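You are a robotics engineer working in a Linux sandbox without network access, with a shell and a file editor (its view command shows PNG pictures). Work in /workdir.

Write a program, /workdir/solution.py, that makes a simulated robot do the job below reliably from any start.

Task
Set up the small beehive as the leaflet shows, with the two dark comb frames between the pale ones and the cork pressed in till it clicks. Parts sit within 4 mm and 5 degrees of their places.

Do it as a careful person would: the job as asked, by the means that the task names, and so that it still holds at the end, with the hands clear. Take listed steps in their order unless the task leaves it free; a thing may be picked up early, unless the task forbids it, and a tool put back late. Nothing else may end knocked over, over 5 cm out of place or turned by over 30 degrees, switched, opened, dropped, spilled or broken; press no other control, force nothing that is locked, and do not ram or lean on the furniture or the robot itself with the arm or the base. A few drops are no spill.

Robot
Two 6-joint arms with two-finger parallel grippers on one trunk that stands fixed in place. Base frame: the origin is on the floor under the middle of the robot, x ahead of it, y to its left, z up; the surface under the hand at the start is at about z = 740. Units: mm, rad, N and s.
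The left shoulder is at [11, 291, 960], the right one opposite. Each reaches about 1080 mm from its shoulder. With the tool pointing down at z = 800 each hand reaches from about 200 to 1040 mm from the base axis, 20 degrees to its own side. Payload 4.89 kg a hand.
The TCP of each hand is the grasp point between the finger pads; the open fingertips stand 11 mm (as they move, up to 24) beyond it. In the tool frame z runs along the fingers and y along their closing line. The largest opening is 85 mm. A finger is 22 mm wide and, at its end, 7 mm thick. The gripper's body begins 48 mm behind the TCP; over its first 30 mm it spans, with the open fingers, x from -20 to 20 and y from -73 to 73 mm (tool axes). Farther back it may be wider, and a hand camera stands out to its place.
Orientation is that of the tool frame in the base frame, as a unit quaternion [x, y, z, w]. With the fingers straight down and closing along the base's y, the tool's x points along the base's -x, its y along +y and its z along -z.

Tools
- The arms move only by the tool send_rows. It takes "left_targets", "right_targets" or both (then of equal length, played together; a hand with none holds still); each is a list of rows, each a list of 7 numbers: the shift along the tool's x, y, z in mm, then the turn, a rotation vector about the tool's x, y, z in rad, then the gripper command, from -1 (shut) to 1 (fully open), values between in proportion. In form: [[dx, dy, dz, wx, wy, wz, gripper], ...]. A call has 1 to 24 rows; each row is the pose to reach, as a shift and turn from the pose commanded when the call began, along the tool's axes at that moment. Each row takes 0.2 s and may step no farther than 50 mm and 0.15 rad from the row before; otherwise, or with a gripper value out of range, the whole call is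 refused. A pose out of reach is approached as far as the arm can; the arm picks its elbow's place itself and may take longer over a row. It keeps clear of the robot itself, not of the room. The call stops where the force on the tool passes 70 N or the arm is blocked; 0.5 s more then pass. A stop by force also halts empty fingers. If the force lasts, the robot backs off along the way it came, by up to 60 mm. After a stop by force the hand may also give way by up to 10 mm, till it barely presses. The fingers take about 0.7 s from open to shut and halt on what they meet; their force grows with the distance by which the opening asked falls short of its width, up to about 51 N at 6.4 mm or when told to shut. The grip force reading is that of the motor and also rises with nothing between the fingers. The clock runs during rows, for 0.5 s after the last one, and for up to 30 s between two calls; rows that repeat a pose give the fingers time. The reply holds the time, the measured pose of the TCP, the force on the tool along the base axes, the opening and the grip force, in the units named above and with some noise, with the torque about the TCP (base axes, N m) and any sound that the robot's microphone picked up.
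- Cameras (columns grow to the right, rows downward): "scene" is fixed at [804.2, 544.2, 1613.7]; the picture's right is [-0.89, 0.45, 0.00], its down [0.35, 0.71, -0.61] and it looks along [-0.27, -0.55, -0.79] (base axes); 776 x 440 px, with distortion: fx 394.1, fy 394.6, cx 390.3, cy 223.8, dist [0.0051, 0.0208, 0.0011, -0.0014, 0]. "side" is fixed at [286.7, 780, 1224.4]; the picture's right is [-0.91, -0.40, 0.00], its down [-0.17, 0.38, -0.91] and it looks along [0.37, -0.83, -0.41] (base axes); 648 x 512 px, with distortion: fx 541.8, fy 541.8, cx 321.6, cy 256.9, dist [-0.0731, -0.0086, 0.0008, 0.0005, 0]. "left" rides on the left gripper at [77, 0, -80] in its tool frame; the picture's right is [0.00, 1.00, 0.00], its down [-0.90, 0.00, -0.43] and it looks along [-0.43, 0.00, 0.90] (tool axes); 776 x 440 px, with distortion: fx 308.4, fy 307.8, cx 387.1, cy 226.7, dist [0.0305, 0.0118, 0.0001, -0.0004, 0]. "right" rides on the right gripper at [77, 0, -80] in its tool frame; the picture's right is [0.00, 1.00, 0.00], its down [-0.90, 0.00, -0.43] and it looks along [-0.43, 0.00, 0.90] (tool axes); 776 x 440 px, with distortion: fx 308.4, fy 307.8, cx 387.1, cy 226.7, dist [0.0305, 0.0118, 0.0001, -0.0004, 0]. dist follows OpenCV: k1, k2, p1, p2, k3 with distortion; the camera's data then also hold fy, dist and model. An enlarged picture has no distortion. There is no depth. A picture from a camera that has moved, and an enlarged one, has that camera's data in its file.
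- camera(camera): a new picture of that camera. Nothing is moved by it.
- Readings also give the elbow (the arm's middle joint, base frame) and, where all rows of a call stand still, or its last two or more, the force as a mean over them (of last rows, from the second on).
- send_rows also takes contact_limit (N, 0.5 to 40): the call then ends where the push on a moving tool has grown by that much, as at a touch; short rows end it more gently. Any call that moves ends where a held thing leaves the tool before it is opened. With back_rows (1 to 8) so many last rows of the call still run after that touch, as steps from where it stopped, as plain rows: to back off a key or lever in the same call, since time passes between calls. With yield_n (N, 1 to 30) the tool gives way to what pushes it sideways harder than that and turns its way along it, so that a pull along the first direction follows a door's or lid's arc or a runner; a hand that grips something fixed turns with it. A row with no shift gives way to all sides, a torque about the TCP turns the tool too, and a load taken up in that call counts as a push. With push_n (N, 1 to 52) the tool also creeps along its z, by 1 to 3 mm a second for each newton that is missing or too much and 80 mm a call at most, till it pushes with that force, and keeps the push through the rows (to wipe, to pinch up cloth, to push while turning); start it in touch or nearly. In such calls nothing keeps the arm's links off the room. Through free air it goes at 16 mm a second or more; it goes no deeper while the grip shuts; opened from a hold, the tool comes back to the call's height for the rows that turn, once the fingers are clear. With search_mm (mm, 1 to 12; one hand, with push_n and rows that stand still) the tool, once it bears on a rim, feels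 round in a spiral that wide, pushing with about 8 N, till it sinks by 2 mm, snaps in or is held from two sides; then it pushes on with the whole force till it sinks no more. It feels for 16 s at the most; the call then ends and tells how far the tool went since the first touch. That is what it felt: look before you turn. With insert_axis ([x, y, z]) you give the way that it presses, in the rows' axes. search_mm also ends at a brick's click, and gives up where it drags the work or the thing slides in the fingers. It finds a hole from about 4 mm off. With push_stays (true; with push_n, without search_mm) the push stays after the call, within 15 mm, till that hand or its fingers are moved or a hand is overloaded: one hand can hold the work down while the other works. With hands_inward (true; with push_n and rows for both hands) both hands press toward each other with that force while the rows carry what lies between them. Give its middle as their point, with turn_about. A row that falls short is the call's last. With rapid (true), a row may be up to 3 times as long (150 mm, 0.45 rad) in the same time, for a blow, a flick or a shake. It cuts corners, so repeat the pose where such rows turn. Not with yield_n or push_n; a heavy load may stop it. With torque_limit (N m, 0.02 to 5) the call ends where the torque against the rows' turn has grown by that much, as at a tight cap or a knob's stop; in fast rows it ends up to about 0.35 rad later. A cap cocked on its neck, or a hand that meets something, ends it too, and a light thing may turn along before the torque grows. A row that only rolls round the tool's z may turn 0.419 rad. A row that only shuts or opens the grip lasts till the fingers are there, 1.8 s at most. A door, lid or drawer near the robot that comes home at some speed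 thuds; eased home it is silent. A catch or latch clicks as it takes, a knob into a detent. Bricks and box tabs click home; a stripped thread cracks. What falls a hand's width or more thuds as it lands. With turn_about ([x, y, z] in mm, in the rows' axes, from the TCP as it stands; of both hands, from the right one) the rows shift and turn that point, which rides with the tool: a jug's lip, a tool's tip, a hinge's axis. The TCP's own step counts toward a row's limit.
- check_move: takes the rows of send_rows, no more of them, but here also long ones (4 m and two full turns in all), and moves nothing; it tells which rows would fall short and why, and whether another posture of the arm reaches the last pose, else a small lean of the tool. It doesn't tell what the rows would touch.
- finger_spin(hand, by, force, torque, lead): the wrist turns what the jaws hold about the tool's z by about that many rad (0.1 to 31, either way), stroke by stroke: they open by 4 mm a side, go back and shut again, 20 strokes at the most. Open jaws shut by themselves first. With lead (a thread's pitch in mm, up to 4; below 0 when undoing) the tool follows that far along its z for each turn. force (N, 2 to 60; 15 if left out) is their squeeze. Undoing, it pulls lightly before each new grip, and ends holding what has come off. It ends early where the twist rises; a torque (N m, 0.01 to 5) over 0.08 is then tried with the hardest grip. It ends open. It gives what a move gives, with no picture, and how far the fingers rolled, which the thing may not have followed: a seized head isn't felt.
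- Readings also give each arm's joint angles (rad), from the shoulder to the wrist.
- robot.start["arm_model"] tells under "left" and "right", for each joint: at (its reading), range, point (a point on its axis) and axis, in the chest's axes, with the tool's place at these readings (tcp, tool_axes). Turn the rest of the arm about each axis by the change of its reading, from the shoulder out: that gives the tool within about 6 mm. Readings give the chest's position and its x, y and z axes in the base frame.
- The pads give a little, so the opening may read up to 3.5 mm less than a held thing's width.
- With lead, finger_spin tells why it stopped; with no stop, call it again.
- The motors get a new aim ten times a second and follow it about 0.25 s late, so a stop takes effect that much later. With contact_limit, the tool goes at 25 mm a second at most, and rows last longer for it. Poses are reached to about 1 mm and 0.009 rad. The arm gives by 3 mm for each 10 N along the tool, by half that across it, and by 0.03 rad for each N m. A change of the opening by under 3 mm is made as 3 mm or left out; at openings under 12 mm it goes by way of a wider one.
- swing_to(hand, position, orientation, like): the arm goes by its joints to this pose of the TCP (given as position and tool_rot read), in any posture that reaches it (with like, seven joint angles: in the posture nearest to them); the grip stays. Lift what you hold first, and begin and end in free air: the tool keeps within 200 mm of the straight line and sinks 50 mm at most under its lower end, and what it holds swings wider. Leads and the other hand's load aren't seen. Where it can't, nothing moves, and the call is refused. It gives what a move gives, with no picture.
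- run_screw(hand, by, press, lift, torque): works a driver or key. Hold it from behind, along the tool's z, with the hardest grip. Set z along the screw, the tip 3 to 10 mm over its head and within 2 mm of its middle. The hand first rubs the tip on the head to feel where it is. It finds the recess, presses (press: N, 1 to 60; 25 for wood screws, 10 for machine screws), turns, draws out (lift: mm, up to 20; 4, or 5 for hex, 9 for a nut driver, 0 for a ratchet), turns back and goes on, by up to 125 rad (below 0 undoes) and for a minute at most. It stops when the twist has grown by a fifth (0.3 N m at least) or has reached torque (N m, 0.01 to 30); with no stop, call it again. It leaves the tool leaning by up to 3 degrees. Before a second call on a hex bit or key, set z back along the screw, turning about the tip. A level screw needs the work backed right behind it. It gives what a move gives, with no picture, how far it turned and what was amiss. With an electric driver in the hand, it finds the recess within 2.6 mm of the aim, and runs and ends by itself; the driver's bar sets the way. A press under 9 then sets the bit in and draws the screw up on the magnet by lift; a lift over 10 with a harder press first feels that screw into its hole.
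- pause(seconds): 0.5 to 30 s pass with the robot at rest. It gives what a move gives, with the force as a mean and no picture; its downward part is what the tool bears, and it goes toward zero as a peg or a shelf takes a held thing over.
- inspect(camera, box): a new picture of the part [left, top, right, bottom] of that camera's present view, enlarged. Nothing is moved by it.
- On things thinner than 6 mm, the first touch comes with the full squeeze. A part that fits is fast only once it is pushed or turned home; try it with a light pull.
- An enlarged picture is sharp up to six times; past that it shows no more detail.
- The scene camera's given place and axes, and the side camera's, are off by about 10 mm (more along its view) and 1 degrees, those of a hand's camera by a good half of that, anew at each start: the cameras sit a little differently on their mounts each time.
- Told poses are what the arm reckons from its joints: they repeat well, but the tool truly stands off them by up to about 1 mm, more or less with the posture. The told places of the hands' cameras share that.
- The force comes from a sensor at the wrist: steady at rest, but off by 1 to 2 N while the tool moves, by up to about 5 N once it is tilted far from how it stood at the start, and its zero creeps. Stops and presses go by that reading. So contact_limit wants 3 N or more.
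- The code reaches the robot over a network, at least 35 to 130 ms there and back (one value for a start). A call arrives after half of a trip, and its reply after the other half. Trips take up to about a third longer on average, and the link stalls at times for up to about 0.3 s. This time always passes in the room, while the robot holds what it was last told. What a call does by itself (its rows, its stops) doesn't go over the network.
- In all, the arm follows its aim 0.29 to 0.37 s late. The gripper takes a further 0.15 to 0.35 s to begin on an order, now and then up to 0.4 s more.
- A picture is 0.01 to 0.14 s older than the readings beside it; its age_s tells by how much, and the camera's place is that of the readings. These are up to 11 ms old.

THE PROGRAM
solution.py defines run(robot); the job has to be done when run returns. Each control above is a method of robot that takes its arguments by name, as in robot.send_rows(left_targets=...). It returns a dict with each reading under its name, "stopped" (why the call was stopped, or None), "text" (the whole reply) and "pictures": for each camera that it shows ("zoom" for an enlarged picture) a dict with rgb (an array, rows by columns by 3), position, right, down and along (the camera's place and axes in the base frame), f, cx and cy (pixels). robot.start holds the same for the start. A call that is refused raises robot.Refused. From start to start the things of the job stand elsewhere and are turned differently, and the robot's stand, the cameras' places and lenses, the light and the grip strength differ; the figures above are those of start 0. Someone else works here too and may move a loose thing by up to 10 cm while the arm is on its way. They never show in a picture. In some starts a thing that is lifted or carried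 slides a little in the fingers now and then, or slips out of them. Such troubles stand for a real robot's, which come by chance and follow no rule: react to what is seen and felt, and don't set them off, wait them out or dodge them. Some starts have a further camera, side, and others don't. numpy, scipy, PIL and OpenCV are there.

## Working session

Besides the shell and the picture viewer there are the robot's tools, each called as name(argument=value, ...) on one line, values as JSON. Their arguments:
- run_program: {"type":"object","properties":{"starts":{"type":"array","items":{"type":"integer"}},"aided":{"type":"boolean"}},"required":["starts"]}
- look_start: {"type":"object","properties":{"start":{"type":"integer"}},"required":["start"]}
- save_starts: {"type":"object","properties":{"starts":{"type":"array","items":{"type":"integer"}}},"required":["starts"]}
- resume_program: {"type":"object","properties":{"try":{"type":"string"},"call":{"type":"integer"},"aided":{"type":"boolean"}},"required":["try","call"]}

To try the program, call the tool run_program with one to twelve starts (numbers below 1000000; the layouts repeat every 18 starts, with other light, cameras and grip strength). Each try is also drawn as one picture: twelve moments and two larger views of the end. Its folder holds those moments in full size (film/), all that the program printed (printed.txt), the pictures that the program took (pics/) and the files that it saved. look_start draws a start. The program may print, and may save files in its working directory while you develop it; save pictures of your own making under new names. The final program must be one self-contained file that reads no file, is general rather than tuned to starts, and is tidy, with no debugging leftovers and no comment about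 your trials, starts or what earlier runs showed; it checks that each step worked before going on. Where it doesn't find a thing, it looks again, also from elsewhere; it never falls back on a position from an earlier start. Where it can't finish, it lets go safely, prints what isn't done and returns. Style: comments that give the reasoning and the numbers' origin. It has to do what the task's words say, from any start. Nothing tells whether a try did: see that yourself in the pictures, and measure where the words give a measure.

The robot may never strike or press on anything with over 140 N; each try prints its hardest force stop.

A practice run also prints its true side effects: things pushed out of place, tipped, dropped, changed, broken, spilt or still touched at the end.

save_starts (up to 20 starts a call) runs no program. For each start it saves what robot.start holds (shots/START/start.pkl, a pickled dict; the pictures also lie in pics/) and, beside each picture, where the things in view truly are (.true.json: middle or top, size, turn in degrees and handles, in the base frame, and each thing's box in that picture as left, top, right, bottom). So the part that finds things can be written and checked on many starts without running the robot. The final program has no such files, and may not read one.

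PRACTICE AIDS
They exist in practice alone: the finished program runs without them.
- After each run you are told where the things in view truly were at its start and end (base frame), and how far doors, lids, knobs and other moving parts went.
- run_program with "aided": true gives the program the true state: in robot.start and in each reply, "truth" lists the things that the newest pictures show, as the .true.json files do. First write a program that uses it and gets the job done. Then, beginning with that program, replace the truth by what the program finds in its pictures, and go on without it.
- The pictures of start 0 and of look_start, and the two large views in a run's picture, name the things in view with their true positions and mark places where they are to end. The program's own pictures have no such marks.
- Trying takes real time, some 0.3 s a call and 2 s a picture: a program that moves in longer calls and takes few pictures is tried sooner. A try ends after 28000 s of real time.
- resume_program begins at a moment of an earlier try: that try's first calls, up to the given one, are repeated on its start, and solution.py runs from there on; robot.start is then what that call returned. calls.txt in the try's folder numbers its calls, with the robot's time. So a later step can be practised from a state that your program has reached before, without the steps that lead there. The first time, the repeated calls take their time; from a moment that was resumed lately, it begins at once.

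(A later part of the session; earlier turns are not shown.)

```bash
cd /workdir && cat src/30_vision.py src/35_hunt.py
```

```text
# ---------------------------------------------------------------------------
# Vision: colours give the rough place of a thing, its edges the exact one.
# ---------------------------------------------------------------------------

# Ranges of log(R/G), log(B/G) and log(brightness), each less that of the green table top,
# which takes out a camera's colour cast and gain. The second green is the feeder where it
# mirrors wood, the second yellow the gate in a glare.
COLOURS = {
    'blue': [((-0.45, 0.07), (0.22, 0.70), (-1.0, 2.0))],
    'red': [((0.80, 3.00), (-0.20, 0.70), (-1.0, 2.0))],
    'green': [((-2.00, -0.24), (-1.20, -0.05), (-1.3, 2.0)),
              ((-0.24, 0.05), (-0.60, -0.22), (-0.6, 0.6))],
    'yellow': [((0.08, 0.54), (-3.00, -0.50), (-0.6, 2.0)),
               ((0.08, 0.32), (-0.50, -0.16), (0.5, 2.0))],
    'wood': [((0.18, 0.52), (-0.45, 0.10), (-0.25, 2.0))],
    'brown': [((0.50, 0.88), (-0.42, 0.06), (-0.7, 0.65))],
    'comb': [((0.50, 1.00), (-1.30, -0.42), (-0.9, 0.65))],
    'white': [((0.03, 0.28), (0.11, 0.34), (0.25, 2.0))],
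    'table': [((-0.09, 0.09), (-0.09, 0.09), (-0.6, 0.6))],
}


def log_colours(rgb):
    logs = np.log(cv2.GaussianBlur(rgb.astype(np.float32), (0, 0), 0.9) + 4)
    return np.dstack([logs[..., 0] - logs[..., 1], logs[..., 2] - logs[..., 1], logs.max(2)])


def table_colour(rgb):
    """The table's colour in a wide view: the median of all that is dull green."""
    logs = log_colours(rgb)
    green = cv2.inRange(logs, (-0.5, -0.55, np.log(40)), (-0.03, -0.05, 6)) > 0
    return np.median(logs[green], axis=0) if green.any() else np.array([-0.15, -0.24, 4.6])


class View:
    """An undistorted picture. `mount` corrects the told place of its camera; `near` lists
    the grippers that block its sight, as (model, pose)."""

    def __init__(self, picture, mount, table, near=()):
        self.told = shift(*picture['position'])
        axes = np.array([picture['right'], picture['down'], picture['along']]).T
        self.told[:3, :3] = Rotation.from_matrix(axes).as_matrix()
        self.pose = self.told @ mount
        self.f, self.centre = picture['f'], np.array([picture['cx'], picture['cy']])
        self.near = list(near)
        rgb = picture['rgb']
        self.size = np.array(rgb.shape[1::-1])
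        smooth = cv2.GaussianBlur(rgb.astype(np.float32) / 255, (0, 0), 0.8)
        self.lab = cv2.cvtColor(smooth, cv2.COLOR_RGB2Lab)
        logs = log_colours(rgb) - table.astype(np.float32)
        self.masks = {colour: np.any([cv2.inRange(logs, *zip(*spans)) for spans in ranges], axis=0)
                      for colour, ranges in COLOURS.items()}

    @property
    def eye(self):
        return self.pose[:3, 3]

    def mask(self, colour):
        return self.masks[colour].astype(np.float32)

    def project(self, points, pose=None):
        pose = self.pose if pose is None else pose
        local = (points - pose[:3, 3]) @ pose[:3, :3]
        return local[..., :2] / np.maximum(local[..., 2:], 5) * self.f + self.centre

    def onto_level(self, pixels, z):
        """The points at height z that these pixels show."""
        rays = np.c_[(pixels - self.centre) / self.f, np.ones(len(pixels))] @ self.pose[:3, :3].T
        return self.eye + rays * ((z - self.eye[2]) / np.minimum(rays[:, 2], -0.05))[:, None]

    def shows(self, model, pose, others):
        """(the model's edge points that are in the picture and not hidden, which of them lie on
        its outline, how many points its whole outline has)."""
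        index, outline = model.visible(place(inv(pose), self.eye))
        points = place(pose, model.points[index])
        pixels = self.project(points)
        keep = ((pixels > 5) & (pixels < self.size - 6)).all(1)
        for other, at in [*self.near, *others]:
            back = inv(at)
            keep[keep] = ~other.hides(place(back, points[keep]), place(back, self.eye))
        return index[keep], outline[keep], int(outline.sum())

    def open_sight(self):
        """1 where no gripper is in the way."""
        free = np.ones(self.size[::-1], np.uint8)
        for model, pose in self.near:
            for solid in model.solids:
                corners = place(pose, solid.corners)
                if ((corners - self.eye) @ self.pose[:3, 2]).min() > 5:
                    paint(free, self.project(corners), 0)
        return cv2.erode(free, np.ones((7, 7), np.uint8)).astype(np.float32)


def paint(image, pixels, value):
    outline = cv2.convexHull((pixels.clip(-2e4, 2e4) * 16).astype(np.int32))
    cv2.fillConvexPoly(image, outline, value, shift=4)


def sample(image, pixels):
    pixels = pixels.astype(np.float32)
    return cv2.remap(image, pixels[..., 0], pixels[..., 1], cv2.INTER_LINEAR,
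                     borderMode=cv2.BORDER_REPLICATE)


class Edges:
    """The picture's edges that lie within `reach` pixels of a model's, as drawn at `pose`.

    A rough search takes only outlines that have the right colour inside and another outside.
    """

    def __init__(self, view, model, pose, reach, others=(), rough=False):
        self.view = view
        index, outline, self.whole = view.shows(model, pose, others)
        if rough:
            index, outline = index[outline], outline[outline]
        points = place(pose, model.points[index])
        pixels = view.project(points)
        self.expected = int(outline.sum())
        if not len(index):
            self.points, self.outline, self.colours = points, outline, model.colours[index]
            self.pixels = self.normals = pixels
            return

        along = view.project(points + model.tangents[index] @ pose[:3, :3].T * 0.1) - pixels
        along /= norm(along, axis=1, keepdims=True) + 1e-12
        across = along[:, ::-1] * [-1, 1]
        outward = (model.n1 + model.n2)[index] @ pose[:3, :3].T
        outward = view.project(points + outward * 0.1) - pixels
        across *= np.where((across * outward).sum(1) < 0, -1, 1)[:, None]

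        steps = np.arange(-reach - 1, reach + 1.01, 0.5)
        lines = pixels[:, None] + steps[:, None] * across[:, None]
        profile = np.mean([sample(view.lab, lines + k * along[:, None]) for k in (-2, 0, 2)], 0)
        contrast = norm(profile[:, 2:] - profile[:, :-2], axis=2)
        steps, lines = steps[2:-2], lines[:, 2:-2]
        before, peak, after = contrast[:, :-2], contrast[:, 1:-1], contrast[:, 2:]
        inside, outside = np.zeros_like(peak), np.zeros_like(peak)
        for colour in set(model.colours[index]):
            own = model.colours[index] == colour
            mask, step = view.mask(colour), across[own][:, None]
            inside[own] = np.maximum(sample(mask, lines[own] - 1.5 * step),
                                     sample(mask, lines[own] - 3.5 * step))
            outside[own] = sample(mask, lines[own] + 3.5 * step)
        # 1.5 Lab units per pixel is well above the cameras' grain after the smoothing.
        merit = np.sqrt(peak) * ((peak > before) & (peak >= after) & (peak > 1.5) & (inside > 0.4))
        merit *= np.exp(-(steps / reach) ** 2) * (1 - outside if rough else 1)
        rows, best = np.arange(len(index)), merit.argmax(1)
        a, b, c = before[rows, best], peak[rows, best], after[rows, best]
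        offset = steps[best] + 0.25 * (a - c) / np.minimum(a - 2 * b + c, -1e-6)
        found = merit[rows, best] > 0.3
        self.points, self.outline = model.points[index][found], outline[found]
        self.colours, self.normals = model.colours[index][found], across[found]
        self.pixels = pixels[found] + offset[found, None] * self.normals

    def misfit(self, pose, camera=None):
        drawn = self.view.project(place(pose, self.points), camera)
        return ((drawn - self.pixels) * self.normals).sum(1)


def solve(misfit, start, sigma, scale):
    """Robust Gauss-Newton for pixel misfits, with a prior of `sigma` about zero.

    Neighbouring edge points err alike, so all of them count as 40 at most, of 0.3 px each.
    """
    x = np.array(start, float)
    for _ in range(4):
        r = misfit(x)
        if not len(r):
            break
        slope = np.array([misfit(x + step) - r for step in np.diag(sigma) * 1e-4]).T * 1e4
        weight = min(1, 40 / len(r)) / 0.3 ** 2 / (1 + (r / scale) ** 2)
        normal = slope.T @ (slope * weight[:, None]) + np.eye(len(x))
        x -= sigma * np.linalg.solve(normal, slope.T @ (weight * r) + x / sigma)
    return x


def motion(x):
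    return shift(*x[:3]) @ turn(*x[3:])


def about_middle(model, pose, change):
    """`pose`, changed along the base's axes about the thing's middle."""
    middle = place(pose, model.middle)
    return shift(*middle) @ change @ shift(*-middle) @ pose


# How freely a fit may move a thing (mm and rad). One that stands on the table keeps its
# height but for the arm's own error of about 1 mm.
STANDING = np.array([50, 50, 0.5, 0.002, 0.002, 0.5])
NEARBY = np.array([1.5, 1.5, 1.5, 0.02, 0.02, 0.02])
FREE = np.array([30, 30, 30, 0.3, 0.3, 0.3])


class Fit:
    """A model fitted to pictures, starting from a guess that is good to `reach` pixels.

    `sigma` holds along the axes of `about`; by default the base's, at the thing's middle.
    `support` is the number of outline points found, `missed` that of the others in sight;
    `quality` is the found ones' share of both, and `cover` their share of the whole outline.
    """

    def __init__(self, views, model, guess, sigma, about=None, others=(), reach=10):
        about = shift(*place(guess, model.middle)) if about is None else about
        local, x = inv(about) @ guess, np.zeros(6)
        stages = [(r, True) for r in (24, 16, 10, 6) if r <= reach] + [(4, False), (2.5, False)]
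        for radius, rough in stages:
            self.pose = about @ motion(x) @ local
            found = [Edges(view, model, self.pose, radius, others, rough) for view in views]
            x = solve(lambda x: np.concatenate([e.misfit(about @ motion(x) @ local) for e in found]),
                      x, sigma, radius / 4)
        self.pose = about @ motion(x) @ local
        self.edges = found
        self.support = sum(int((abs(e.misfit(self.pose))[e.outline] < 1.2).sum()) for e in found)
        self.missed = sum(e.expected for e in found) - self.support
        self.quality = self.support / max(1, self.support + self.missed)
        self.cover = self.support / max(1, sum(e.whole for e in found))


def colour_match(view, masks, model, pose, scale):
    """Slide the model, drawn in its colours at `pose`, over the reduced colour masks.

    Returns how much more of each colour lies inside its patch than in a band round it (1 at
    best), and the pose at that place.
    """
    pieces = [s for s in model.solids + model.decals if s.colour]
    drawn = [view.project(place(pose, s.corners)) * scale for s in pieces]
    extent = np.vstack([pixels for piece, pixels in zip(pieces, drawn) if piece.colour != 'any'])
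    low = np.floor(extent.min(0)).astype(int) - 4
    size = np.ceil(extent.max(0)).astype(int) + 5 - low
    if size.max() > 250:
        return -1, pose
    labels = np.zeros(size[::-1], np.uint8)
    names = ['other', 'any', *masks]
    for piece, pixels in zip(pieces, drawn):
        paint(labels, pixels - low, names.index(piece.colour))
    slack = int(size.max() * 0.3) + 2
    corner = low - slack
    total, weights = 0, 0
    for colour, mask in masks.items():
        patch = (labels == names.index(colour)).astype(np.float32)
        band = (cv2.dilate(patch, np.ones((7, 7), np.uint8)) - patch) * (labels != 1)
        if patch.any() and band.any():
            window = cv2.warpAffine(mask, np.float32([[1, 0, -corner[0]], [0, 1, -corner[1]]]),
                                    tuple(int(n) for n in size + 2 * slack))
            weight = patch.sum() ** 0.25
            template = patch / patch.sum() - band / band.sum()
            total = total + weight * cv2.matchTemplate(window, template, cv2.TM_CCORR)
            weights += weight
    if not weights:
        return -1, pose
    _, score, _, at = cv2.minMaxLoc(total / weights)
    middle = place(pose, model.middle)
    moved = view.onto_level(view.project(middle)[None] + (np.array(at) - slack) / scale, middle[2])
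    return score, shift(*(moved[0] - middle)) @ pose


def colour_search(view, model, attitudes, within, count=4):
    """Rough poses of the model in a picture, best first, as (score, pose).

    `attitudes` are its possible poses about the origin, `within` tells which places are allowed.
    """
    free = view.open_sight()
    colours = sorted({s.colour for s in model.solids + model.decals} & set(COLOURS))
    main = max(set(model.colours), key=list(model.colours).count)
    pixels = np.argwhere((view.mask(main) * free)[::2, ::2])[:, ::-1] * 2.0
    level = np.mean([place(a, model.middle)[2] for a in attitudes])
    points = view.onto_level(pixels, level)
    points = points[within(points)]
    if not len(points):
        return []
    # One seed for each cell, of the thing's own size, that shows enough of its main colour.
    _, cell, number = np.unique((points[:, :2] / (model.radius * 0.9)).round(), axis=0,
                                return_inverse=True, return_counts=True)
    matches, reduced = [], {}
    for k in np.argsort(-number)[:150]:
        seed = points[cell.ravel() == k].mean(0)
        radius = model.radius * view.f / max(50, (seed - view.eye) @ view.pose[:3, 2])
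        if 4 * number[k] < 0.05 * radius ** 2:
            continue
        scale = min(1, 2 ** (np.round(2 * np.log2(28 / radius)) / 2))
        if scale not in reduced:
            reduced[scale] = {c: cv2.resize(view.mask(c) * free, None, fx=scale, fy=scale,
                                            interpolation=cv2.INTER_AREA) for c in colours}
        for attitude in attitudes:
            offset = seed - place(attitude, model.middle)
            pose = shift(*offset[:2]) @ attitude
            matches.append((*colour_match(view, reduced[scale], model, pose, scale), scale))
    matches.sort(key=lambda m: -m[0])
    # The perspective changes with the place, so the best are drawn again where they landed.
    matches = [colour_match(view, reduced[scale], model, pose, scale)
               for _, pose, scale in matches[:12 * count]]
    best = []
    for score, pose in sorted(matches, key=lambda m: -m[0]):
        repeats = any(gap(pose, p)[0] < 15 and gap(pose, p)[1] < 12 * DEG for _, p in best)
        if score > 0.2 and not repeats and within(place(pose, model.middle)[None])[0]:
            best.append((score, pose))
    return best[:count]


def spins(rest=np.eye(4), through=360, step=12):
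    """A resting pose, turned about the vertical in steps, on the table."""
    return [shift(z=TABLE_Z) @ turn(z=a * DEG) @ rest for a in range(0, through, step)]


WORKSPACE = block((200, 1150), 800, (0, 2000))


def table_top(views):
    """The part of the table that the pictures show, within the arms' reach, as an upright prism."""
    greens = [cv2.erode(view.mask('table'), np.ones((7, 7), np.uint8)) for view in views]
< truncated lines 311-321 >
...y up on anything. Two clues lead to it:
# patches of its colours, and edges in space, that the known things don't account for.
# ---------------------------------------------------------------------------

# What a piece with no colour of its own may look like: bare wood, a comb, the leaflet's print.
LOOKS = {None: ('wood', 'brown', 'comb'), 'other': ('wood', 'brown', 'comb', 'yellow'),
         'any': COLOURS}
# Nothing lies higher than a frame that stands on the box.
HEIGHTS = TABLE_Z + np.arange(-2.0, 230)
# An outline hardly tells which way round a thing lies, so good poses are also tried with these.
TWISTS = np.array([turn(*twist) for group in 'OI' for twist in Rotation.create_group(group).as_rotvec()])


def nearness(points, known):
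    """The distance to the table and the known things, up to 10 mm; below 0 within them."""
    least = np.minimum(points[..., 2] - TABLE_Z, 10)
    for model, pose in known:
        local = place(inv(pose), points)
        near = norm(local - model.middle, axis=-1) < model.radius + 10
        least[near] = np.minimum(least[near], model.distance(local[near]))
    return least


class Evidence:
    """What a picture tells of a thing with these colours. `merit` counts, for every other pixel,
    its colours where the known things don't account for them, and other colours against it."""

    def __init__(self, view, colours, known, table):
        def mask(names):
            return np.any([view.masks[name][::2, ::2] for name in names], axis=0)

        pixels = np.dstack(np.meshgrid(*[np.arange(0, n, 2.0) for n in view.size]))
        ground = view.onto_level(pixels.reshape(-1, 2), TABLE_Z).reshape(*pixels.shape[:2], 3)
        depth = (ground - view.eye) @ view.pose[:3, 2]
        rays = (ground - view.eye) / depth[..., None]
        explained = mask(['table']) | (table.distance(ground) > 0)
        for thing, pose in known:
            eye = place(inv(pose), view.eye)
            for solid in thing.solids:
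                corners, hit = place(pose, solid.corners), np.zeros(depth.shape, np.uint8)
                if ((corners - view.eye) @ view.pose[:3, 2]).min() > 5:
                    paint(hit, view.project(corners) / 2, 1)
                hit = hit > 0
                facing = solid.planes[solid.planes @ np.r_[eye, 1] > 0]
                rate = np.minimum(rays[hit] @ pose[:3, :3] @ facing[:, :3].T, -1e-3)
                entry = (-(facing @ np.r_[eye, 1]) / rate).max(1, initial=0)
                nearer = entry < depth[hit]
                hit[hit] = nearer
                depth[hit] = entry[nearer]
                explained[hit] = mask(LOOKS.get(solid.colour, [solid.colour]))[hit]
        own, free = np.array([mask([colour]) for colour in colours]), view.open_sight()
        merit = np.where(own.any(0), (1 - 0.9 * explained) * (own - 0.1), -0.2 - 0.6 * explained)
        self.view, self.depth = view, np.pad(depth, 1)
        self.merit = np.pad(merit * free[::2, ::2], ((0, 0), (1, 1), (1, 1)))

        # An edge has a contrast of 4 Lab units per pixel somewhere; most wood grain has less.
        dx, dy = (cv2.Sobel(view.lab, cv2.CV_32F, *order) / 8 for order in ((1, 0), (0, 1)))
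        edges = cv2.Canny(np.int16(dx * 100), np.int16(dy * 100), 150, 400, L2gradient=True) * free
        beside = cv2.dilate(np.uint8(own.any(0)), np.ones((3, 3), np.uint8))
        edges = edges * cv2.resize(beside, tuple(view.size)) > 0
        self.off_edge = cv2.distanceTransform(np.uint8(~edges), cv2.DIST_L2, 3)
        # Where the depth jumps by some 6 mm, an edge is that of a known thing.
        steps = cv2.resize(abs(cv2.Laplacian(depth, -1)), tuple(view.size))
        self.strange = np.argwhere(edges & (steps < 6))[::2, ::-1]
        cos, sin = (cv2.GaussianBlur(v.sum(2), (0, 0), 1.5) for v in (dx * dx - dy * dy, 2 * dx * dy))
        self.across = np.arctan2(sin, cos) / 2

    def edge_planes(self, points):
        """The normals of the planes through the eye and the edges on which points are seen."""
        pixels = self.view.project(points).clip(0, self.view.size - 1)
        angle = self.across[tuple(pixels.round().astype(int).T[::-1])]
        across = np.c_[np.cos(angle), np.sin(angle)]
        normals = np.c_[across, (across * (self.view.centre - pixels)).sum(1) / self.view.f]
        return normals @ self.view.pose[:3, :3].T / norm(normals, axis=1, keepdims=True)

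    def at(self, poses, points, colours):
        """(merit, depth) of a model's points at many poses; a hidden point has no merit."""
        view, (rows, columns) = self.view, self.depth.shape
        x, y, z = ((inv(view.pose) @ poses)[:, :3] @ np.c_[points, np.ones(len(points))].T).swapaxes(0, 1)
        z = np.maximum(z, 20)
        row = ((y / z * view.f + view.centre[1]) / 2 + 1.5).clip(0, rows - 1).astype(int)
        column = ((x / z * view.f + view.centre[0]) / 2 + 1.5).clip(0, columns - 1).astype(int)
        return self.merit[colours, row, column] * (z < self.depth[row, column] + 8), z

    def weigh(self, poses, points, areas, colours):
        """The merit within a convex skin's outline (as mm^2 at 300 mm), for each of many poses."""
        merit, z = self.at(poses, points, colours)
        eyes = np.einsum('pij,pi->pj', poses[:, :3, :3], self.view.eye - poses[:, :3, 3])
        return 300 ** 2 * (merit * (eyes @ areas.T - (points * areas).sum(1)).clip(0) / (z * z * z)).sum(1)


def loose_edges(evidence, known, table):
    """Points in the open that lie on an edge in three pictures, and the edges' directions."""
    found = [np.zeros((0, 6))]
    for own in evidence:
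        eye, ground = own.view.eye, own.view.onto_level(own.strange, TABLE_Z)
        points = eye + (ground - eye)[:, None] * ((HEIGHTS - eye[2]) / (TABLE_Z - eye[2]))[:, None]
        if not len(points):
            continue
        off = np.array([sample(e.off_edge, e.view.project(points)) for e in evidence]).clip(0, 1.2)
        ray, step = np.nonzero((off < 1.2).sum(0) >= 3)
        points, off = points[ray, step], off[:, ray, step]
        normals = np.array([e.edge_planes(points) for e in evidence])
        # The planes have to meet in one line, to some 4 degrees, and at a telling angle.
        spread, axes = np.linalg.eigh(np.einsum('vk,vki,vkj->kij', off < 1.2, normals, normals))
        sound = (spread[:, 0] < 0.006) & (spread[:, 1] > 0.03) & (table.distance(points) < 0)
        sound &= ~np.isin(ray, ray[sound][nearness(points[sound], known) < 2.5])
        sound &= own.at(np.eye(4)[None], points, 0)[0][0] != 0
        order = np.flatnonzero(sound)[np.argsort((off ** 2).sum(0)[sound] + spread[sound, 0] / 0.003)]
        found.append(np.c_[points, axes[..., 0]][order[np.unique(ray[order], return_index=True)[1]]])
    points, directions = np.hsplit(np.vstack(found), 2)
    # A true edge goes on to either side.
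    tree = KDTree(points)
    long = sum(tree.query(points + far * directions)[0] < 2 for far in (-8, -4, 4, 8)) >= 2
    return points[long], directions[long]


def skin(model, rng, count=300):
    """Points spread evenly over a model's faces, about its middle, with the areas that they
    stand for (as outward vectors) and their colours."""
    hulls = [ConvexHull(solid.corners) for solid in model.solids]
    corners = np.vstack([hull.points[hull.simplices] for hull in hulls])
    area = norm(np.cross(corners[:, 1] - corners[:, 0], corners[:, 2] - corners[:, 0]), axis=1) / 2
    face = np.searchsorted(area.cumsum() / area.sum(), (np.arange(count) + 0.5) / count)
    points = np.einsum('ki,kij->kj', rng.dirichlet((1, 1, 1), count), corners[face])
    normals = np.vstack([hull.equations[:, :3] for hull in hulls])[face]
    bare = model.distance(points + normals / 2) > 0
    pieces = [piece for piece in model.solids + model.decals if piece.colour in COLOURS]
    nearest = np.argmin([piece.distance(points[bare]) for piece in pieces], axis=0)
    return (points[bare] - model.middle, normals[bare] * area.sum() / count,
            [pieces[k].colour for k in nearest])


def distinct(poses, apart):
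    """The poses without those that repeat an earlier one to so many mm and degrees."""
    kept = []
    for pose in poses:
        if all(max(np.divide(gap(pose, other), (1, DEG))) > apart for other in kept):
            kept.append(pose)
    return kept


class Hunt:
    """The search for a thing in several pictures. Its poses are those of the thing's middle."""

    def __init__(self, views, model, known, table):
        self.model, self.known, self.table, self.rng = model, known, table, np.random.default_rng(0)
        self.points, self.areas, colours = skin(model, self.rng)
        names, self.colours = np.unique(colours, return_inverse=True)
        self.evidence = [Evidence(view, names, known, table) for view in views]
        self.loose, self.directions = loose_edges(self.evidence, known, table)
        self.probes = self.rng.permutation(surface_points(model.solids))[:90] - model.middle
        # How far it is to the model's nearest edge, on a 2 mm grid about its middle.
        self.cells = np.int32((model.high - model.middle) / 2) + 10
        grid = 2.0 * np.moveaxis(np.mgrid[[slice(-n, n + 1) for n in self.cells]], 0, -1)
        self.off_edge = KDTree(model.points - model.middle).query(grid, distance_upper_bound=18)[0]

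    def weigh(self, poses, blur):
        """How well poses cover the colours and the loose edges (each point of them counts like
        20 mm^2 of colour), and keep out of the known things."""
        area = sum(e.weigh(poses, self.points, self.areas, self.colours) for e in self.evidence)
        every = len(self.loose) // 250 + 1
        local = (self.loose[::every] - poses[:, None, :3, 3]) @ poses[:, :3, :3]
        cell = (local / 2 + self.cells + 0.5).clip(0, 2 * self.cells).astype(int)
        edges = np.exp(-(self.off_edge[tuple(np.moveaxis(cell, 2, 0))] / blur) ** 2).sum(1) * every
        probes = self.probes @ poses[:, :3, :3].swapaxes(1, 2) + poses[:, None, :3, 3]
        inside = (-nearness(probes, self.known) - blur / 3).clip(0, 3).sum(1)
        return (area + 20 * edges) / (1 + inside / 15)

    def strew(self, count):
        """Random poses: where the colours show in two pictures, and along the loose edges."""
        grid = np.mgrid[200:1150:9, -800:800:9, HEIGHTS[5]:HEIGHTS[-1]:12].reshape(3, -1).T
        grid, main = grid[self.table.distance(grid) < 0], np.bincount(self.colours).argmax()
        votes = np.array([e.at(np.eye(4)[None], grid, main)[0][0] for e in self.evidence])
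        odds = votes.sum(0).clip(0) ** 2 * ((votes > 0).sum(0) > 1) + 1e-12
        turns = Rotation.from_quat(self.rng.normal(size=(count, 4))).as_matrix()
        middles = self.rng.choice(grid, count, p=odds / odds.sum())
        if len(self.loose):
            some = count * 3 // 4
            i, k = (self.rng.integers(len(of), size=some) for of in (self.loose, self.model.points))
            # A half turn about their bisector lays the model's edge along the loose one.
            bisector = np.einsum('pij,pj->pi', turns[:some], self.model.tangents[k]) + self.directions[i]
            bisector *= np.pi / norm(bisector, axis=1, keepdims=True)
            turns[:some] = Rotation.from_rotvec(bisector).as_matrix() @ turns[:some]
            middles[:some] = self.loose[i] - np.einsum('pij,pj->pi', turns[:some],
                                                       self.model.points[k] - self.model.middle)
        poses = np.tile(np.eye(4), (count, 1, 1))
        poses[:, :3, :3], poses[:, :3, 3] = turns, middles
        return poses

    def climb(self, poses, keep, blur, strides):
        """Let the best poses take random steps, and keep each step that does better."""
        scores = np.concatenate([self.weigh(part, blur) for part in np.array_split(poses, 20)])
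        best = np.argsort(-scores)[:keep]
        poses, scores = poses[best], scores[best]
        for stride in strides:
            # Turns about a point of the thing's edges keep that part of it in place.
            pivots = self.model.points[self.rng.integers(len(self.model.points), size=keep)]
            pivots, steps = pivots - self.model.middle, np.tile(np.eye(4), (keep, 1, 1))
            turns, shifts = self.rng.normal(size=(2, keep, 3)) * stride * (self.rng.random((2, keep, 3)) < 0.4)
            steps[:, :3, :3] = Rotation.from_rotvec(turns).as_matrix()
            steps[:, :3, 3] = pivots - np.einsum('pij,pj->pi', steps[:, :3, :3], pivots)
            steps[:, :3, 3] += shifts * self.model.radius / 2
            tries = poses @ steps
            new = self.weigh(tries, blur)
            poses[new > scores], scores = tries[new > scores], np.maximum(new, scores)
        return poses[np.argsort(-scores)]

    def guesses(self):
        poses = self.climb(self.strew(20000), 500, 6, np.geomspace(0.6, 0.2, 30))
        poses = self.climb(poses, 150, 4, np.geomspace(0.3, 0.08, 40))
        poses = np.vstack([pose @ TWISTS for pose in distinct(poses, 12)[:8]])
        poses = self.climb(poses, 120, 4, np.geomspace(0.2, 0.08, 30))
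        return self.likely(self.climb(poses, 60, 2.5, np.geomspace(0.1, 0.02, 40)))[:16]

    def likely(self, poses):
        """Those that do half as well as the best at least, as poses of the thing's origin."""
        scores = self.weigh(poses, 4)
        poses = distinct(poses[scores >= scores.max() - abs(scores.max()) / 2], 6)
        return [pose @ shift(*-self.model.middle) for pose in poses]


def fit_anyhow(views, model, known, table, guesses=()):
    """The best fit of a thing that may lie any way up, and how far it is from touching the table
    or a known thing, which it has to do without reaching into either."""
    hunt, surface = Hunt(views, model, known, table), surface_points(model.solids, 5)

    def fit(guess):
        telling = sorted(views, key=lambda view: -len(view.shows(model, guess, known)[0])
                         / norm(view.eye - guess[:3, 3]))
        found = Fit(telling[:3], model, guess, FREE, None, known, 6)
        misfit = np.concatenate([edges.misfit(found.pose)[edges.outline] for edges in found.edges])
        amiss = abs(nearness(place(found.pose, surface), known).min())
        clues = max(1, hunt.weigh((found.pose @ shift(*model.middle))[None], 2.5)[0])
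        rating = np.exp(-(misfit / 0.8) ** 2).sum() * found.quality * np.sqrt(clues)
        return rating / (1 + (amiss / 3) ** 4), found, amiss

    def best():
        return max(fits, key=lambda rated: rated[0])[1:]

    fits = [fit(guess) for guess in [*guesses, *hunt.guesses()]]
    fits += [fit(guess) for guess in hunt.likely(best()[0].pose @ shift(*model.middle) @ TWISTS)]
    # A fit easily settles on an edge next to the right one, so the best is shaken and tried again.
    for shake in hunt.rng.normal(size=(12, 6)) * np.repeat([3, 5 / model.radius], 3):
        fits.append(fit(about_middle(model, best()[0].pose, motion(shake))))
    return best()
```

```bash
cd /workdir && sed -n 305,319p src/30_vision.py; sed -n 1,4p src/35_hunt.py; cat src/40_motion.py src/50_scene.py
```

```text
WORKSPACE = block((200, 1150), 800, (0, 2000))


def table_top(views):
    """The part of the table that the pictures show, within the arms' reach, as an upright prism."""
    greens = [cv2.erode(view.mask('table'), np.ones((7, 7), np.uint8)) for view in views]
    points = np.vstack([view.onto_level(np.argwhere(green[::4, ::4])[:, ::-1] * 4.0, TABLE_Z)
                        for view, green in zip(views, greens)])
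    points = points[WORKSPACE.distance(points) < 0]
    if len(points) < 100:
        return WORKSPACE
    outline = cv2.convexHull(points[:, :2].astype(np.float32))[:, 0]
    return Solid([(x, y, z) for x, y in outline for z in (0, 2000)])


# ---------------------------------------------------------------------------
# Finding a thing that has fallen, and may lie any way up on anything. Two clues lead to it:
# patches of its colours, and edges in space, that the known things don't account for.
# ---------------------------------------------------------------------------
# ---------------------------------------------------------------------------
# The arms.
# ---------------------------------------------------------------------------

DOWN = turn(y=np.pi)
# From robot.start['arm_model'], for the left arm; the right one has the chest's axes mirrored.
SHOULDER = np.array([60.0, 420.0, 0.0])
UPPER_ARM, FOREARM, WRIST_ASIDE, WRIST_LINK, WRIST_TO_TCP = 425.0, 392.0, 134.0, 100.0, 242.0
ROLL_RANGE, WRIST_RADIUS = 3.054, 62.0
# check_move tells that the arm meets the trunk when its elbow folds farther than this.
ELBOW_RANGE = 2.77
FULLY_OPEN = 85.0


class Setback(Exception):
    """A step went otherwise than planned; it is begun again from a fresh look."""


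def upright(x, y, z, yaw):
    """The pose of a tool that points down; at yaw 0 its camera looks away from the robot."""
    return shift(x, y, z) @ turn(z=yaw) @ DOWN


def lean_and_yaw(pose):
    """A tool's orientation as a yaw about the vertical, followed by a lean (rotation vector)."""
    axis = np.cross(-UP, pose[:3, 2])
    lean = axis / (norm(axis) + 1e-12) * np.arctan2(norm(axis), -pose[2, 2])
    return lean, heading(turn(*-lean) @ pose @ DOWN)


def nearest_angle(angle, to):
    return to + (angle - to + np.pi) % (2 * np.pi) - np.pi


class Posture:
    """The elbow-up posture that reaches a pose.

    `spare` is the least angle left to a joint's end or a singularity (below 0: out of reach),
    `yaw` the tool's yaw as the wrist has to wind to it, `wrist` the centres of its housings.
    """

    def __init__(self, arm, pose):
        tool = inv(arm.chest) @ pose
        x, z = tool[:3, 0], tool[:3, 2]
        centre = tool[:3, 3] - WRIST_TO_TCP * z - SHOULDER
        pan = np.arctan2(centre[1], centre[0]) + np.arcsin(min(1, WRIST_ASIDE / norm(centre[:2])))
        normal = np.array([-np.sin(pan), np.cos(pan), 0])
        link = np.cross(z, normal)
        off_singular = np.arcsin(min(1, norm(link)))
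        link /= norm(link)
        joints = np.array([centre, centre - WRIST_LINK * link,
                           centre - WRIST_LINK * link + WRIST_ASIDE * normal])
        bend = (norm(joints[2]) ** 2 - UPPER_ARM ** 2 - FOREARM ** 2) / (2 * UPPER_ARM * FOREARM)
        elbow = np.arccos(bend) if abs(bend) < 1 else 1 - abs(bend)
        self.roll = np.arctan2(np.cross(link, x) @ z, -link @ x)
        self.spare = min(elbow - 0.1, ELBOW_RANGE - elbow, off_singular - 0.2,
                         ROLL_RANGE - abs(self.roll))
        self.yaw = nearest_angle(lean_and_yaw(pose)[1], arm.sign * (self.roll + pan))
        self.wrist = place(arm.chest, joints + SHOULDER)


class Line:
    """A straight move of the TCP. A wound one turns the way round that the wrist can follow."""

    def __init__(self, arm, start, end, wound=False):
        (lean0, yaw0), (lean1, yaw1) = lean_and_yaw(start), lean_and_yaw(end)
        if wound:
            yaw0, yaw1 = Posture(arm, start).yaw, Posture(arm, end).yaw
        else:
            yaw1 = nearest_angle(yaw1, yaw0)
        self.start = np.r_[start[:3, 3], lean0, yaw0]
        self.change = np.r_[end[:3, 3], lean1, yaw1] - self.start
        # A row may go 50 mm and 0.15 rad.
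        angle = norm(self.change[3:6]) + abs(self.change[6])
        self.rows = max(norm(self.change[:3]) / 46, angle / 0.135)

    def at(self, share):
        v = self.start + share * self.change
        return shift(*v[:3]) @ turn(*v[3:6]) @ turn(z=v[6]) @ DOWN


class Arm:
    """One arm with its gripper and camera, and its latest readings."""

    def __init__(self, robot, side):
        self.robot, self.side, self.sign = robot, side, 1 if side == 'left' else -1
        self.chest = shift(*robot.start['chest position'])
        self.chest[:3, :3] = np.array(robot.start['chest axes']).T * [1, self.sign, 1]
        self.read(robot.start)
        self.aim, self.opening = self.pose, FULLY_OPEN
        self.partner, self.mount = None, np.eye(4)
        self.table, self.view, self.camera, self.heard = None, None, None, ''
        self.held, self.grasp, self.held_width, self.used = None, None, None, None

    def read(self, reply):
        self.pose = shift(*reply[self.side + '_position'])
        self.pose[:3, :3] = Rotation.from_quat(reply[self.side + '_tool_rot']).as_matrix()
        self.width = reply[self.side + '_gripper_width']
        self.force = np.array(reply[self.side + '_ft_force'])
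        self.torque = np.array(reply[self.side + '_ft_torque'])

    def send(self, poses, **options):
        """One call. Its rows count from the commanded pose, which isn't told. The joints
        move in steps of 0.1 degrees, so a measured pose lies up to 0.7 mm off the commanded
        one, and `aim` follows the measurements only by a third each time."""
        back, grip = inv(self.aim), 2 * self.opening / FULLY_OPEN - 1
        rows = [[float(v) for v in (*(back @ p)[:3, 3], *rotvec(back @ p), grip)] for p in poses]
        try:
            reply = self.robot.send_rows(**{self.side + '_targets': rows}, **options)
        except self.robot.Refused as refusal:
            self.aim = self.pose
            raise Setback(f'a move was refused: {refusal}') from None
        for arm in (self, self.partner):
            arm.read(reply)
        self.heard += str(reply.get('heard', ''))
        off = inv(poses[-1]) @ self.pose
        if reply['stopped'] or 'push_n' in options or norm(off[:3, 3]) > 3:
            self.aim = self.pose
        else:
            self.aim = poses[-1] @ motion(np.r_[off[:3, 3], rotvec(off)] / 3)
        if self.held:
            self.held.pose = self.pose @ self.grasp
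        # The fingers go on pressing, so they close up as soon as their part is gone.
        for arm in (self, self.partner):
            if arm.held and arm.width < arm.held_width - min(5, arm.held_width / 2):
                lost, arm.held = arm.held, None
                lost.astray = True
                raise Setback(f'the {lost.name} slipped out of the fingers')
        return reply

    def move(self, end, wound=False, **options):
        """A straight move through free air, eased in and out so that a held part isn't jerked."""
        line = Line(self, self.aim, end, wound)
        calls = int(line.rows // 20) + 1
        for call in range(calls):
            steps = np.r_[0.4, np.ones(max(0, int(np.ceil(line.rows / calls - 1.1)))), 0.5, 0.2, 0]
            shares = (call + steps.cumsum() / steps.sum()) / calls
            reply = self.send([line.at(share) for share in shares], **options)
            if reply['stopped']:
                raise Setback(f'the {self.side} arm was stopped: {reply["stopped"]}')
        if gap(self.pose, end)[0] > 8:
            raise Setback(f'the {self.side} arm fell short')

    def sidle(self, end):
        """A slow move close by other things, which ends at any touch."""
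        self.move(end, contact_limit=10)

    def feel(self, end, careful=np.inf, limit=5):
        """Move on until something is touched; tells whether that happened.

        A stop takes effect 0.3 s late, so the first and last `careful` mm go in rows of 1.5 mm,
        which keeps the overshoot to about 7 N.
        """
        line = Line(self, self.aim, end)
        length, marks = max(norm(line.change[:3]), 0.1), [0]
        while marks[-1] < length:
            free = marks[-1] >= careful and length - marks[-1] > careful + 4
            marks.append(min(length, marks[-1] + (5 if free else 1.5)))
        for first in range(1, len(marks), 24):
            poses = [line.at(mark / length) for mark in marks[first:first + 24]]
            if self.send(poses, contact_limit=limit)['stopped']:
                return True
        return False

    def grip(self, opening):
        """Set the fingers and wait for them; they take up to 0.75 s to begin."""
        self.opening = float(np.clip(opening, 0, FULLY_OPEN))
        self.send([self.aim] * 4)

    def take(self, thing, width):
        self.grip(0)
        # The pads give by up to 3.5 mm.
        if not -4.5 < self.width - width < 1.5:
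            raise Setback(f'the grip on the {thing.name} is {self.width:.0f} mm wide')
        self.held, self.grasp, self.held_width = thing, inv(self.pose) @ thing.pose, self.width

    def release(self):
        """Open by 2 mm a side; there is no room for more between the frames."""
        self.held = None
        self.grip(self.width + 4)

    def toward(self, end):
        """Move toward a pose, as far as the joints allow."""
        poses = map(Line(self, self.pose, end).at, np.linspace(1, 0, 11))
        self.move(next((pose for pose in poses if Posture(self, pose).spare > 0.02), self.pose))

    def back_off(self, distance):
        self.toward(self.pose @ shift(z=-distance))

    def look(self):
        """A fresh picture; `inspect` gives it without distortion."""
        rows, columns = self.robot.start['pictures'][self.side]['rgb'].shape[:2]
        reply = self.robot.inspect(camera=self.side, box=[0, 0, columns, rows])
        picture = reply['pictures']['zoom']
        if self.table is None:
            self.table = table_colour(picture['rgb'])
        # What lies within 1 mm of a pad is lost in its shadow.
        hands = [(hand_model(max(0, round(a.width) - 2)), a.pose) for a in (self, self.partner)]
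        self.view = View(picture, self.mount, self.table, hands)
        self.camera = inv(self.pose) @ self.view.told
        return self.view

    def foresee(self, pose, opening):
        """The camera's field of view as it would be at a pose; the picture in it is stale."""
        view = copy(self.view)
        view.pose, view.near = pose @ self.camera @ self.mount, [(hand_model(round(opening)), pose)]
        return view


# ---------------------------------------------------------------------------
# The scene: where things are, and how an arm gets about among them.
# ---------------------------------------------------------------------------

class Thing:
    """Something on the table. `rests` are the poses about the origin that it may be found in.
    It is `astray` if it has to be looked for, and `fallen` if it was then found lying anyhow."""

    def __init__(self, name, model, rests=()):
        self.name, self.rests = name, rests
        self.model, self.usual_model, self.fallen_model = model, model, FALLEN.get(model, model)
        self.surface = surface_points(model.solids)
        self.pose, self.astray, self.fallen = None, False, False

    @property
    def middle(self):
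        return place(self.pose, self.model.middle)


def levelled(pose):
    """The pose of a thing that stands on the table, without the small tilt of a fit."""
    return shift(*pose[:2, 3], TABLE_Z) @ turn(z=heading(pose))


def over(spot, yaw):
    """The tool's pose that has a spot in the middle of its picture, clear of the fingers."""
    return spot @ upright(0, 0, 190, yaw) @ shift(x=50)


def raised(pose, slant, inward, z):
    """A waypoint over a pose. It keeps only a share (`slant`) of the tool's lean and, far out,
    lies nearer to the robot, as the arm may reach no farther up otherwise."""
    (x, y, height), (lean, yaw) = pose[:3, 3], lean_and_yaw(pose)
    return shift(x - inward * (x > 600), y, max(z, height)) @ turn(*slant * lean) @ turn(z=yaw) @ DOWN


DETOURS = list(product((1, 0), (0, 80, 200), (900, 950, 1000, 1050, 1110, 1180)))
# Places to look from, as (x, y, yaw in degrees) for the left hand; the right one mirrors them.
# From 410 mm up, a strip of 400 x 1000 mm is in view before the fingers, so the first two
# span an arm's half of the table.
LOOKOUTS = ((600, 470, -90), (600, 150, -90), (470, 300, 0), (700, 350, 0), (620, 250, 90),
            (720, 100, 130))
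# Here an arm waits for the other, which may have to reach across to all the things on its side.
PARKING = (450, 660, -60)
LOOKOUT_Z = 1150.0
# Steps aside (tool axes) that show a spot from directions some 40 degrees apart.
TRIANGLE = ((0, -130), (110, 0), (0, 130))
# A right fit finds over 80 % of the outline in sight, a wrong one seldom 70 %.
GOOD_FIT = 0.75


class Scene:
    def __init__(self, robot):
        self.arms = left, right = Arm(robot, 'left'), Arm(robot, 'right')
        left.partner, right.partner = right, left
        self.box = Thing('hive box', BOX, spins())
        self.leaflet = Thing('leaflet', LEAFLET, [shift(z=TABLE_Z) @ turn(z=a * DEG)
                                                  for a in range(-130, -49, 8)])
        self.stand = Thing('stand', STAND, spins(through=180))
        self.rack = Thing('rack', RACK)
        self.things, self.table = [self.box, self.leaflet, self.stand, self.rack], WORKSPACE

    def others(self, thing):
        return [(t.model, t.pose) for t in self.things if t.pose is not None and t is not thing]

    # Finding things

    def search(self, thing, view, guesses=None, freedom=STANDING):
        """The best sound fit of the thing in a picture, away from all that is known already."""
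        others = self.others(thing)

        def allowed(points):
            if thing is self.leaflet:
                # The white wall along the table's edge looks just like its foot.
                return (self.table.distance(points) < -100) & (points[:, 0] > self.box.pose[0, 3])
            free = self.table.distance(points) < 10
            for model, pose in others:
                local = place(inv(pose), points)
                if model is not RACK and model is not LEAFLET:
                    free &= ((local < model.low - 5) | (local > model.high + 5))[:, :2].any(1)
            return free

        if guesses is None:
            guesses = [pose for _, pose in colour_search(view, thing.model, thing.rests, allowed)]
        if thing.model in (BOX, GATE):
            # Their outlines look much alike from either end.
            guesses += [about_middle(thing.model, g, turn(z=np.pi)) for g in guesses]
        fits = [Fit([view], thing.model, guess, freedom, others=others) for guess in guesses]
        fits = [fit for fit in fits if fit.quality > GOOD_FIT and fit.cover > 0.45
                and allowed(place(fit.pose, thing.model.middle)[None])[0]]
        return max(fits, key=lambda fit: fit.quality * fit.cover, default=None)

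    def finds(self, thing, views, guesses=None):
        """The thing's fits in several pictures, best first."""
        fits = filter(None, (self.search(thing, view, guesses) for view in views))
        return sorted(fits, key=lambda fit: -fit.quality * fit.cover)

    def locate(self, thing, views):
        """Take the best find in one of the pictures that the others bear out."""
        # The leaflet's foot is a mere strip, which slides along itself unless its ends show.
        slides = range(-220, 221, 20) if thing is self.leaflet else [0]
        for find in self.finds(thing, views):
            # From farther than 620 mm, edges are too often lost in the blur.
            middle = place(find.pose, thing.model.middle)
            near = [v for v in views if v is find.edges[0].view or norm(v.eye - middle) < 620]
            fit = max((Fit(near, thing.model, find.pose @ shift(x), STANDING, None, self.others(thing), 6)
                       for x in slides), key=lambda fit: fit.support - fit.missed)
            if fit.quality > GOOD_FIT - 0.15:
                thing.pose = fit.pose
                return True
        return False

    def locate_anyhow(self, thing, views, guesses=()):
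        """Find a thing in any attitude: roughly in these pictures, then from close by."""
        model, others = thing.fallen_model, self.others(thing)
        fit, amiss = fit_anyhow(views, model, others, self.table, guesses)
        if fit.quality > 0.35 and amiss < 8:
            close = list(islice(self.circle(shift(*place(fit.pose, model.middle))), 3))
            fit, amiss = fit_anyhow(close or views, model, others, self.table, [fit.pose])
            # Among other things and in their shade, a right fit may find only half its outline.
            # One that is beyond doubt may reach into a neighbour, which was then pushed aside.
            sure = fit.quality > GOOD_FIT and fit.cover > 0.5
            if fit.quality > 0.47 and fit.cover > 0.25 and amiss < (8 if sure else 3.5):
                thing.model, thing.pose, thing.fallen = model, fit.pose, True
        return thing.pose is not None

    def refit(self, thing, view, freedom=STANDING, about=None, reaches=(6, 10, 24)):
        """Update a known pose from a picture; gives the fit, if the thing was seen.

        Under half its outline, right where it was, is enough to confirm it: an edge is easily
        lost against a like colour, the more so in a heap. A far reach can land on a neighbour's
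        edge, so it is tried only in doubt, and has to do clearly better.
        """
        def fit(sigma, reach):
            found = Fit([view], thing.model, thing.pose, sigma, about, self.others(thing), reach)
            return found.quality * (found.support >= 20), found

        quality, best = fit(np.minimum(freedom, NEARBY), 4)
        for reach in reaches:
            if quality < 0.92 and not thing.fallen:
                farther = fit(freedom, reach)
                if farther[0] > max(0.55, quality + (0.04 if farther[0] > GOOD_FIT else 0.2)):
                    quality, best = farther
        if quality <= (0.3 if thing.fallen else 0.45):
            return None
        thing.pose = best.pose
        return best

    def lookout(self, arm, spot):
        x, y, yaw = spot
        return upright(x, arm.sign * y, LOOKOUT_Z, arm.sign * yaw * DEG)

    def look_from(self, arm, poses):
        """Pictures from one pose after the other, for as long as the caller wants more."""
        for pose in poses:
            if self.rate(arm, [pose], FULLY_OPEN) > -np.inf and not arm.held:
                arm.opening = FULLY_OPEN
                self.go(arm, pose)
                yield arm.look()

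    def look_around(self, arms):
        for spot, arm in product(LOOKOUTS, arms):
            yield from self.look_from(arm, [self.lookout(arm, spot)])

    def hover(self, spot, yaws):
        """Bring one hand after the other over a spot (a level pose), the handiest first, and look."""
        options = [(arm, [over(spot, yaw)]) for arm, yaw in product(self.arms, yaws)]
        for arm, poses in sorted(options, key=lambda option: -self.rate(*option, FULLY_OPEN)):
            yield from ((arm, view) for view in self.look_from(arm, poses))

    def circle(self, spot):
        """Three pictures of a spot, from far enough apart to tell depth. More come from behind."""
        def merit(option):
            arm, poses = option
            eyes = [(pose @ arm.camera)[:3, 3] for pose in poses]
            hidden = [any(model.hides(place(inv(at), spot[None, :3, 3]), place(inv(at), eye))[0]
                          for model, at in self.others(None)) for eye in eyes]
            return self.rate(arm, poses, FULLY_OPEN) - sum(hidden)

        options = [(arm, [over(spot, yaw) @ shift(*aside) for aside in TRIANGLE])
                   for arm, yaw in product(self.arms, np.arange(8) * np.pi / 4) if not arm.held]
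        options.sort(key=merit, reverse=True)
        yield from self.look_from(*options[0])
        yield from self.look_from(*next(
            option for option in options if gap(option[1][1], options[0][1][1])[1] > 2))

    def calibrate(self, arm, far_view):
        """Find how the arm's camera truly sits, from pictures of the box.

        The wrist rolls through half a turn between three close pictures, so a wrong mount would
        show the box in three places. Two of them face the long walls, which tells the entrance
        side. The far picture adds the camera's turn about the tool's axis.
        """
        box = levelled(self.box.pose)
        poses = [over(box @ shift(z=RIM_Z), a * np.pi / 2) for a in range(4)]
        middle = min((0, 2), key=lambda a: abs(Posture(arm, poses[a]).roll))
        views = []
        for pose in sorted([poses[middle - 1], poses[middle], poses[middle + 1]],
                           key=lambda pose: Posture(arm, pose).roll):
            # Half a turn may end just past the wrist's stop.
            excess = max(0, abs(Posture(arm, pose).roll) - ROLL_RANGE + 0.25)
            self.go(arm, pose @ turn(z=arm.sign * np.sign(Posture(arm, pose).roll) * excess))
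            views.append(arm.look())

        def white_found(fits):
            return sum(e.colours.tolist().count('white') for fit in fits for e in fit.edges)

        fits = max(([Fit([view], BOX, box @ turn(z=twist), FREE, reach=24) for view in views]
                    for twist in (0, np.pi)), key=white_found)
        if min(fit.quality for fit in fits) < 0.6:
            raise Setback('the box was not where it had been seen')
        box = levelled(fits[1].pose)
        far = Fit([far_view], BOX, box, FREE, reach=16)
        edges = [fit.edges[0] for fit in fits + [far] if fit.quality > 0.6]

        def misfit(x):
            return np.concatenate([e.misfit(box @ motion(x[6:]), e.view.told @ motion(x[:6]))
                                   for e in edges])

        # The mount is told to about 6 mm, 10 mm along its view, and 0.6 degrees.
        x, sigma = np.zeros(12), np.r_[6, 6, 10, [0.012] * 3, 50, 50, 0.3, 0.002, 0.002, 0.5]
        for scale in (8, 2, 0.6):
            x = solve(misfit, x, sigma, scale)
        if np.percentile(abs(misfit(x)), 80) > 0.8:
            raise Setback('the pictures of the box disagree')
        arm.mount, self.box.pose = motion(x[:6]), box @ motion(x[6:])
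        return views

    # Getting about

    def clearance(self, arm, pose, opening, ignore=()):
        """The least distance from the wrist, the hand and what it holds to the things, the room
        and the other hand, up to 40 mm. Either arm may be in `ignore`, like a thing."""
        points, wrist = place(pose, hand_points(round(opening))), Posture(arm, pose).wrist
        least = min(40, wrist[:, 2].min() - WRIST_RADIUS - TABLE_Z)
        if arm.held and arm.held not in ignore:
            held = place(pose @ arm.grasp, arm.held.surface)
            points, least = np.vstack([points, held]), min(least, held[:, 2].min() - TABLE_Z)
        obstacles = [(t.model, t.pose) for t in self.things
                     if t.pose is not None and t is not arm.held and t not in ignore]
        obstacles += [(TRUNK, arm.chest), (WALL, shift(self.table.corners[:, 0].max()))]
        if arm.partner not in ignore:
            obstacles.append((whole_hand(round(arm.partner.width)), arm.partner.pose))
        for model, at in obstacles:
            back = inv(at)
            local = place(back, points)
            local = local[((local > model.low - least) & (local < model.high + least)).all(1)]
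            least = min(least, model.distance(local).min(initial=least),
                        model.distance(place(back, wrist)).min() - WRIST_RADIUS)
        return least

    def rate(self, arm, poses, opening=None, ignore=()):
        """How well an arm suits these poses: 0.35 rad to its limits are plenty, and so are 15 mm
        round the hand, if its `opening` is given; beyond that, less winding and reaching is better."""
        postures = [Posture(arm, pose) for pose in poses]
        spare, clear = min(p.spare for p in postures), 15
        if spare < 0.08:
            return -np.inf
        for pose in poses if opening is not None else ():
            clear = min(clear, self.clearance(arm, pose, opening, [arm.partner, *ignore]))
            if clear < 1:
                return -np.inf
        effort = sum(abs(p.roll) + p.wrist[0, 1] * -arm.sign / 200 for p in postures) / len(poses)
        return min(spare / 0.35, 1) + np.log(clear / 15) / 2 - 0.1 * effort

    def route_clearance(self, arm, stops, enough):
        """The least clearance along a route; it ends early at one that isn't `enough`."""
        least = 40.0
        for start, end in zip([arm.pose] + stops, stops):
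            line = Line(arm, start, end, wound=True)
            for share in np.linspace(0, 1, int(line.rows * 1.5) + 2)[1:]:
                pose = line.at(share)
                if Posture(arm, pose).spare < 0:
                    return -np.inf
                least = min(least, self.clearance(arm, pose, arm.opening))
                if least <= enough:
                    return least
        return least

    def go(self, arm, end, alone=True):
        """Move to a pose by the most direct route that keeps 30 mm from all things, or as much
        as its ends do. The other arm is parked first, unless the two work together."""
        if alone:
            self.park(arm.partner)
        wanted = min(32, *(self.clearance(arm, p, arm.opening) for p in (arm.pose, end))) - 2
        routes = [[end]] + [[raised(arm.pose, *detour), raised(end, *detour), end] for detour in DETOURS]
        best, clearest = None, min(2, wanted)
        for route in routes:
            clear = self.route_clearance(arm, route, clearest)
            if clear > clearest:
                best, clearest = route, clear
            if clear >= wanted:
                best = route
                break
        if best is None:
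            raise Setback(f'no clear way for the {arm.side} arm')
        for stop in best:
            if gap(arm.pose, stop)[0] > 2 or gap(arm.pose, stop)[1] > DEG:
                arm.move(stop, wound=True)

    def park(self, arm):
        if gap(arm.pose, self.lookout(arm, PARKING))[0] > 10:
            self.go(arm, self.lookout(arm, PARKING), alone=False)
```

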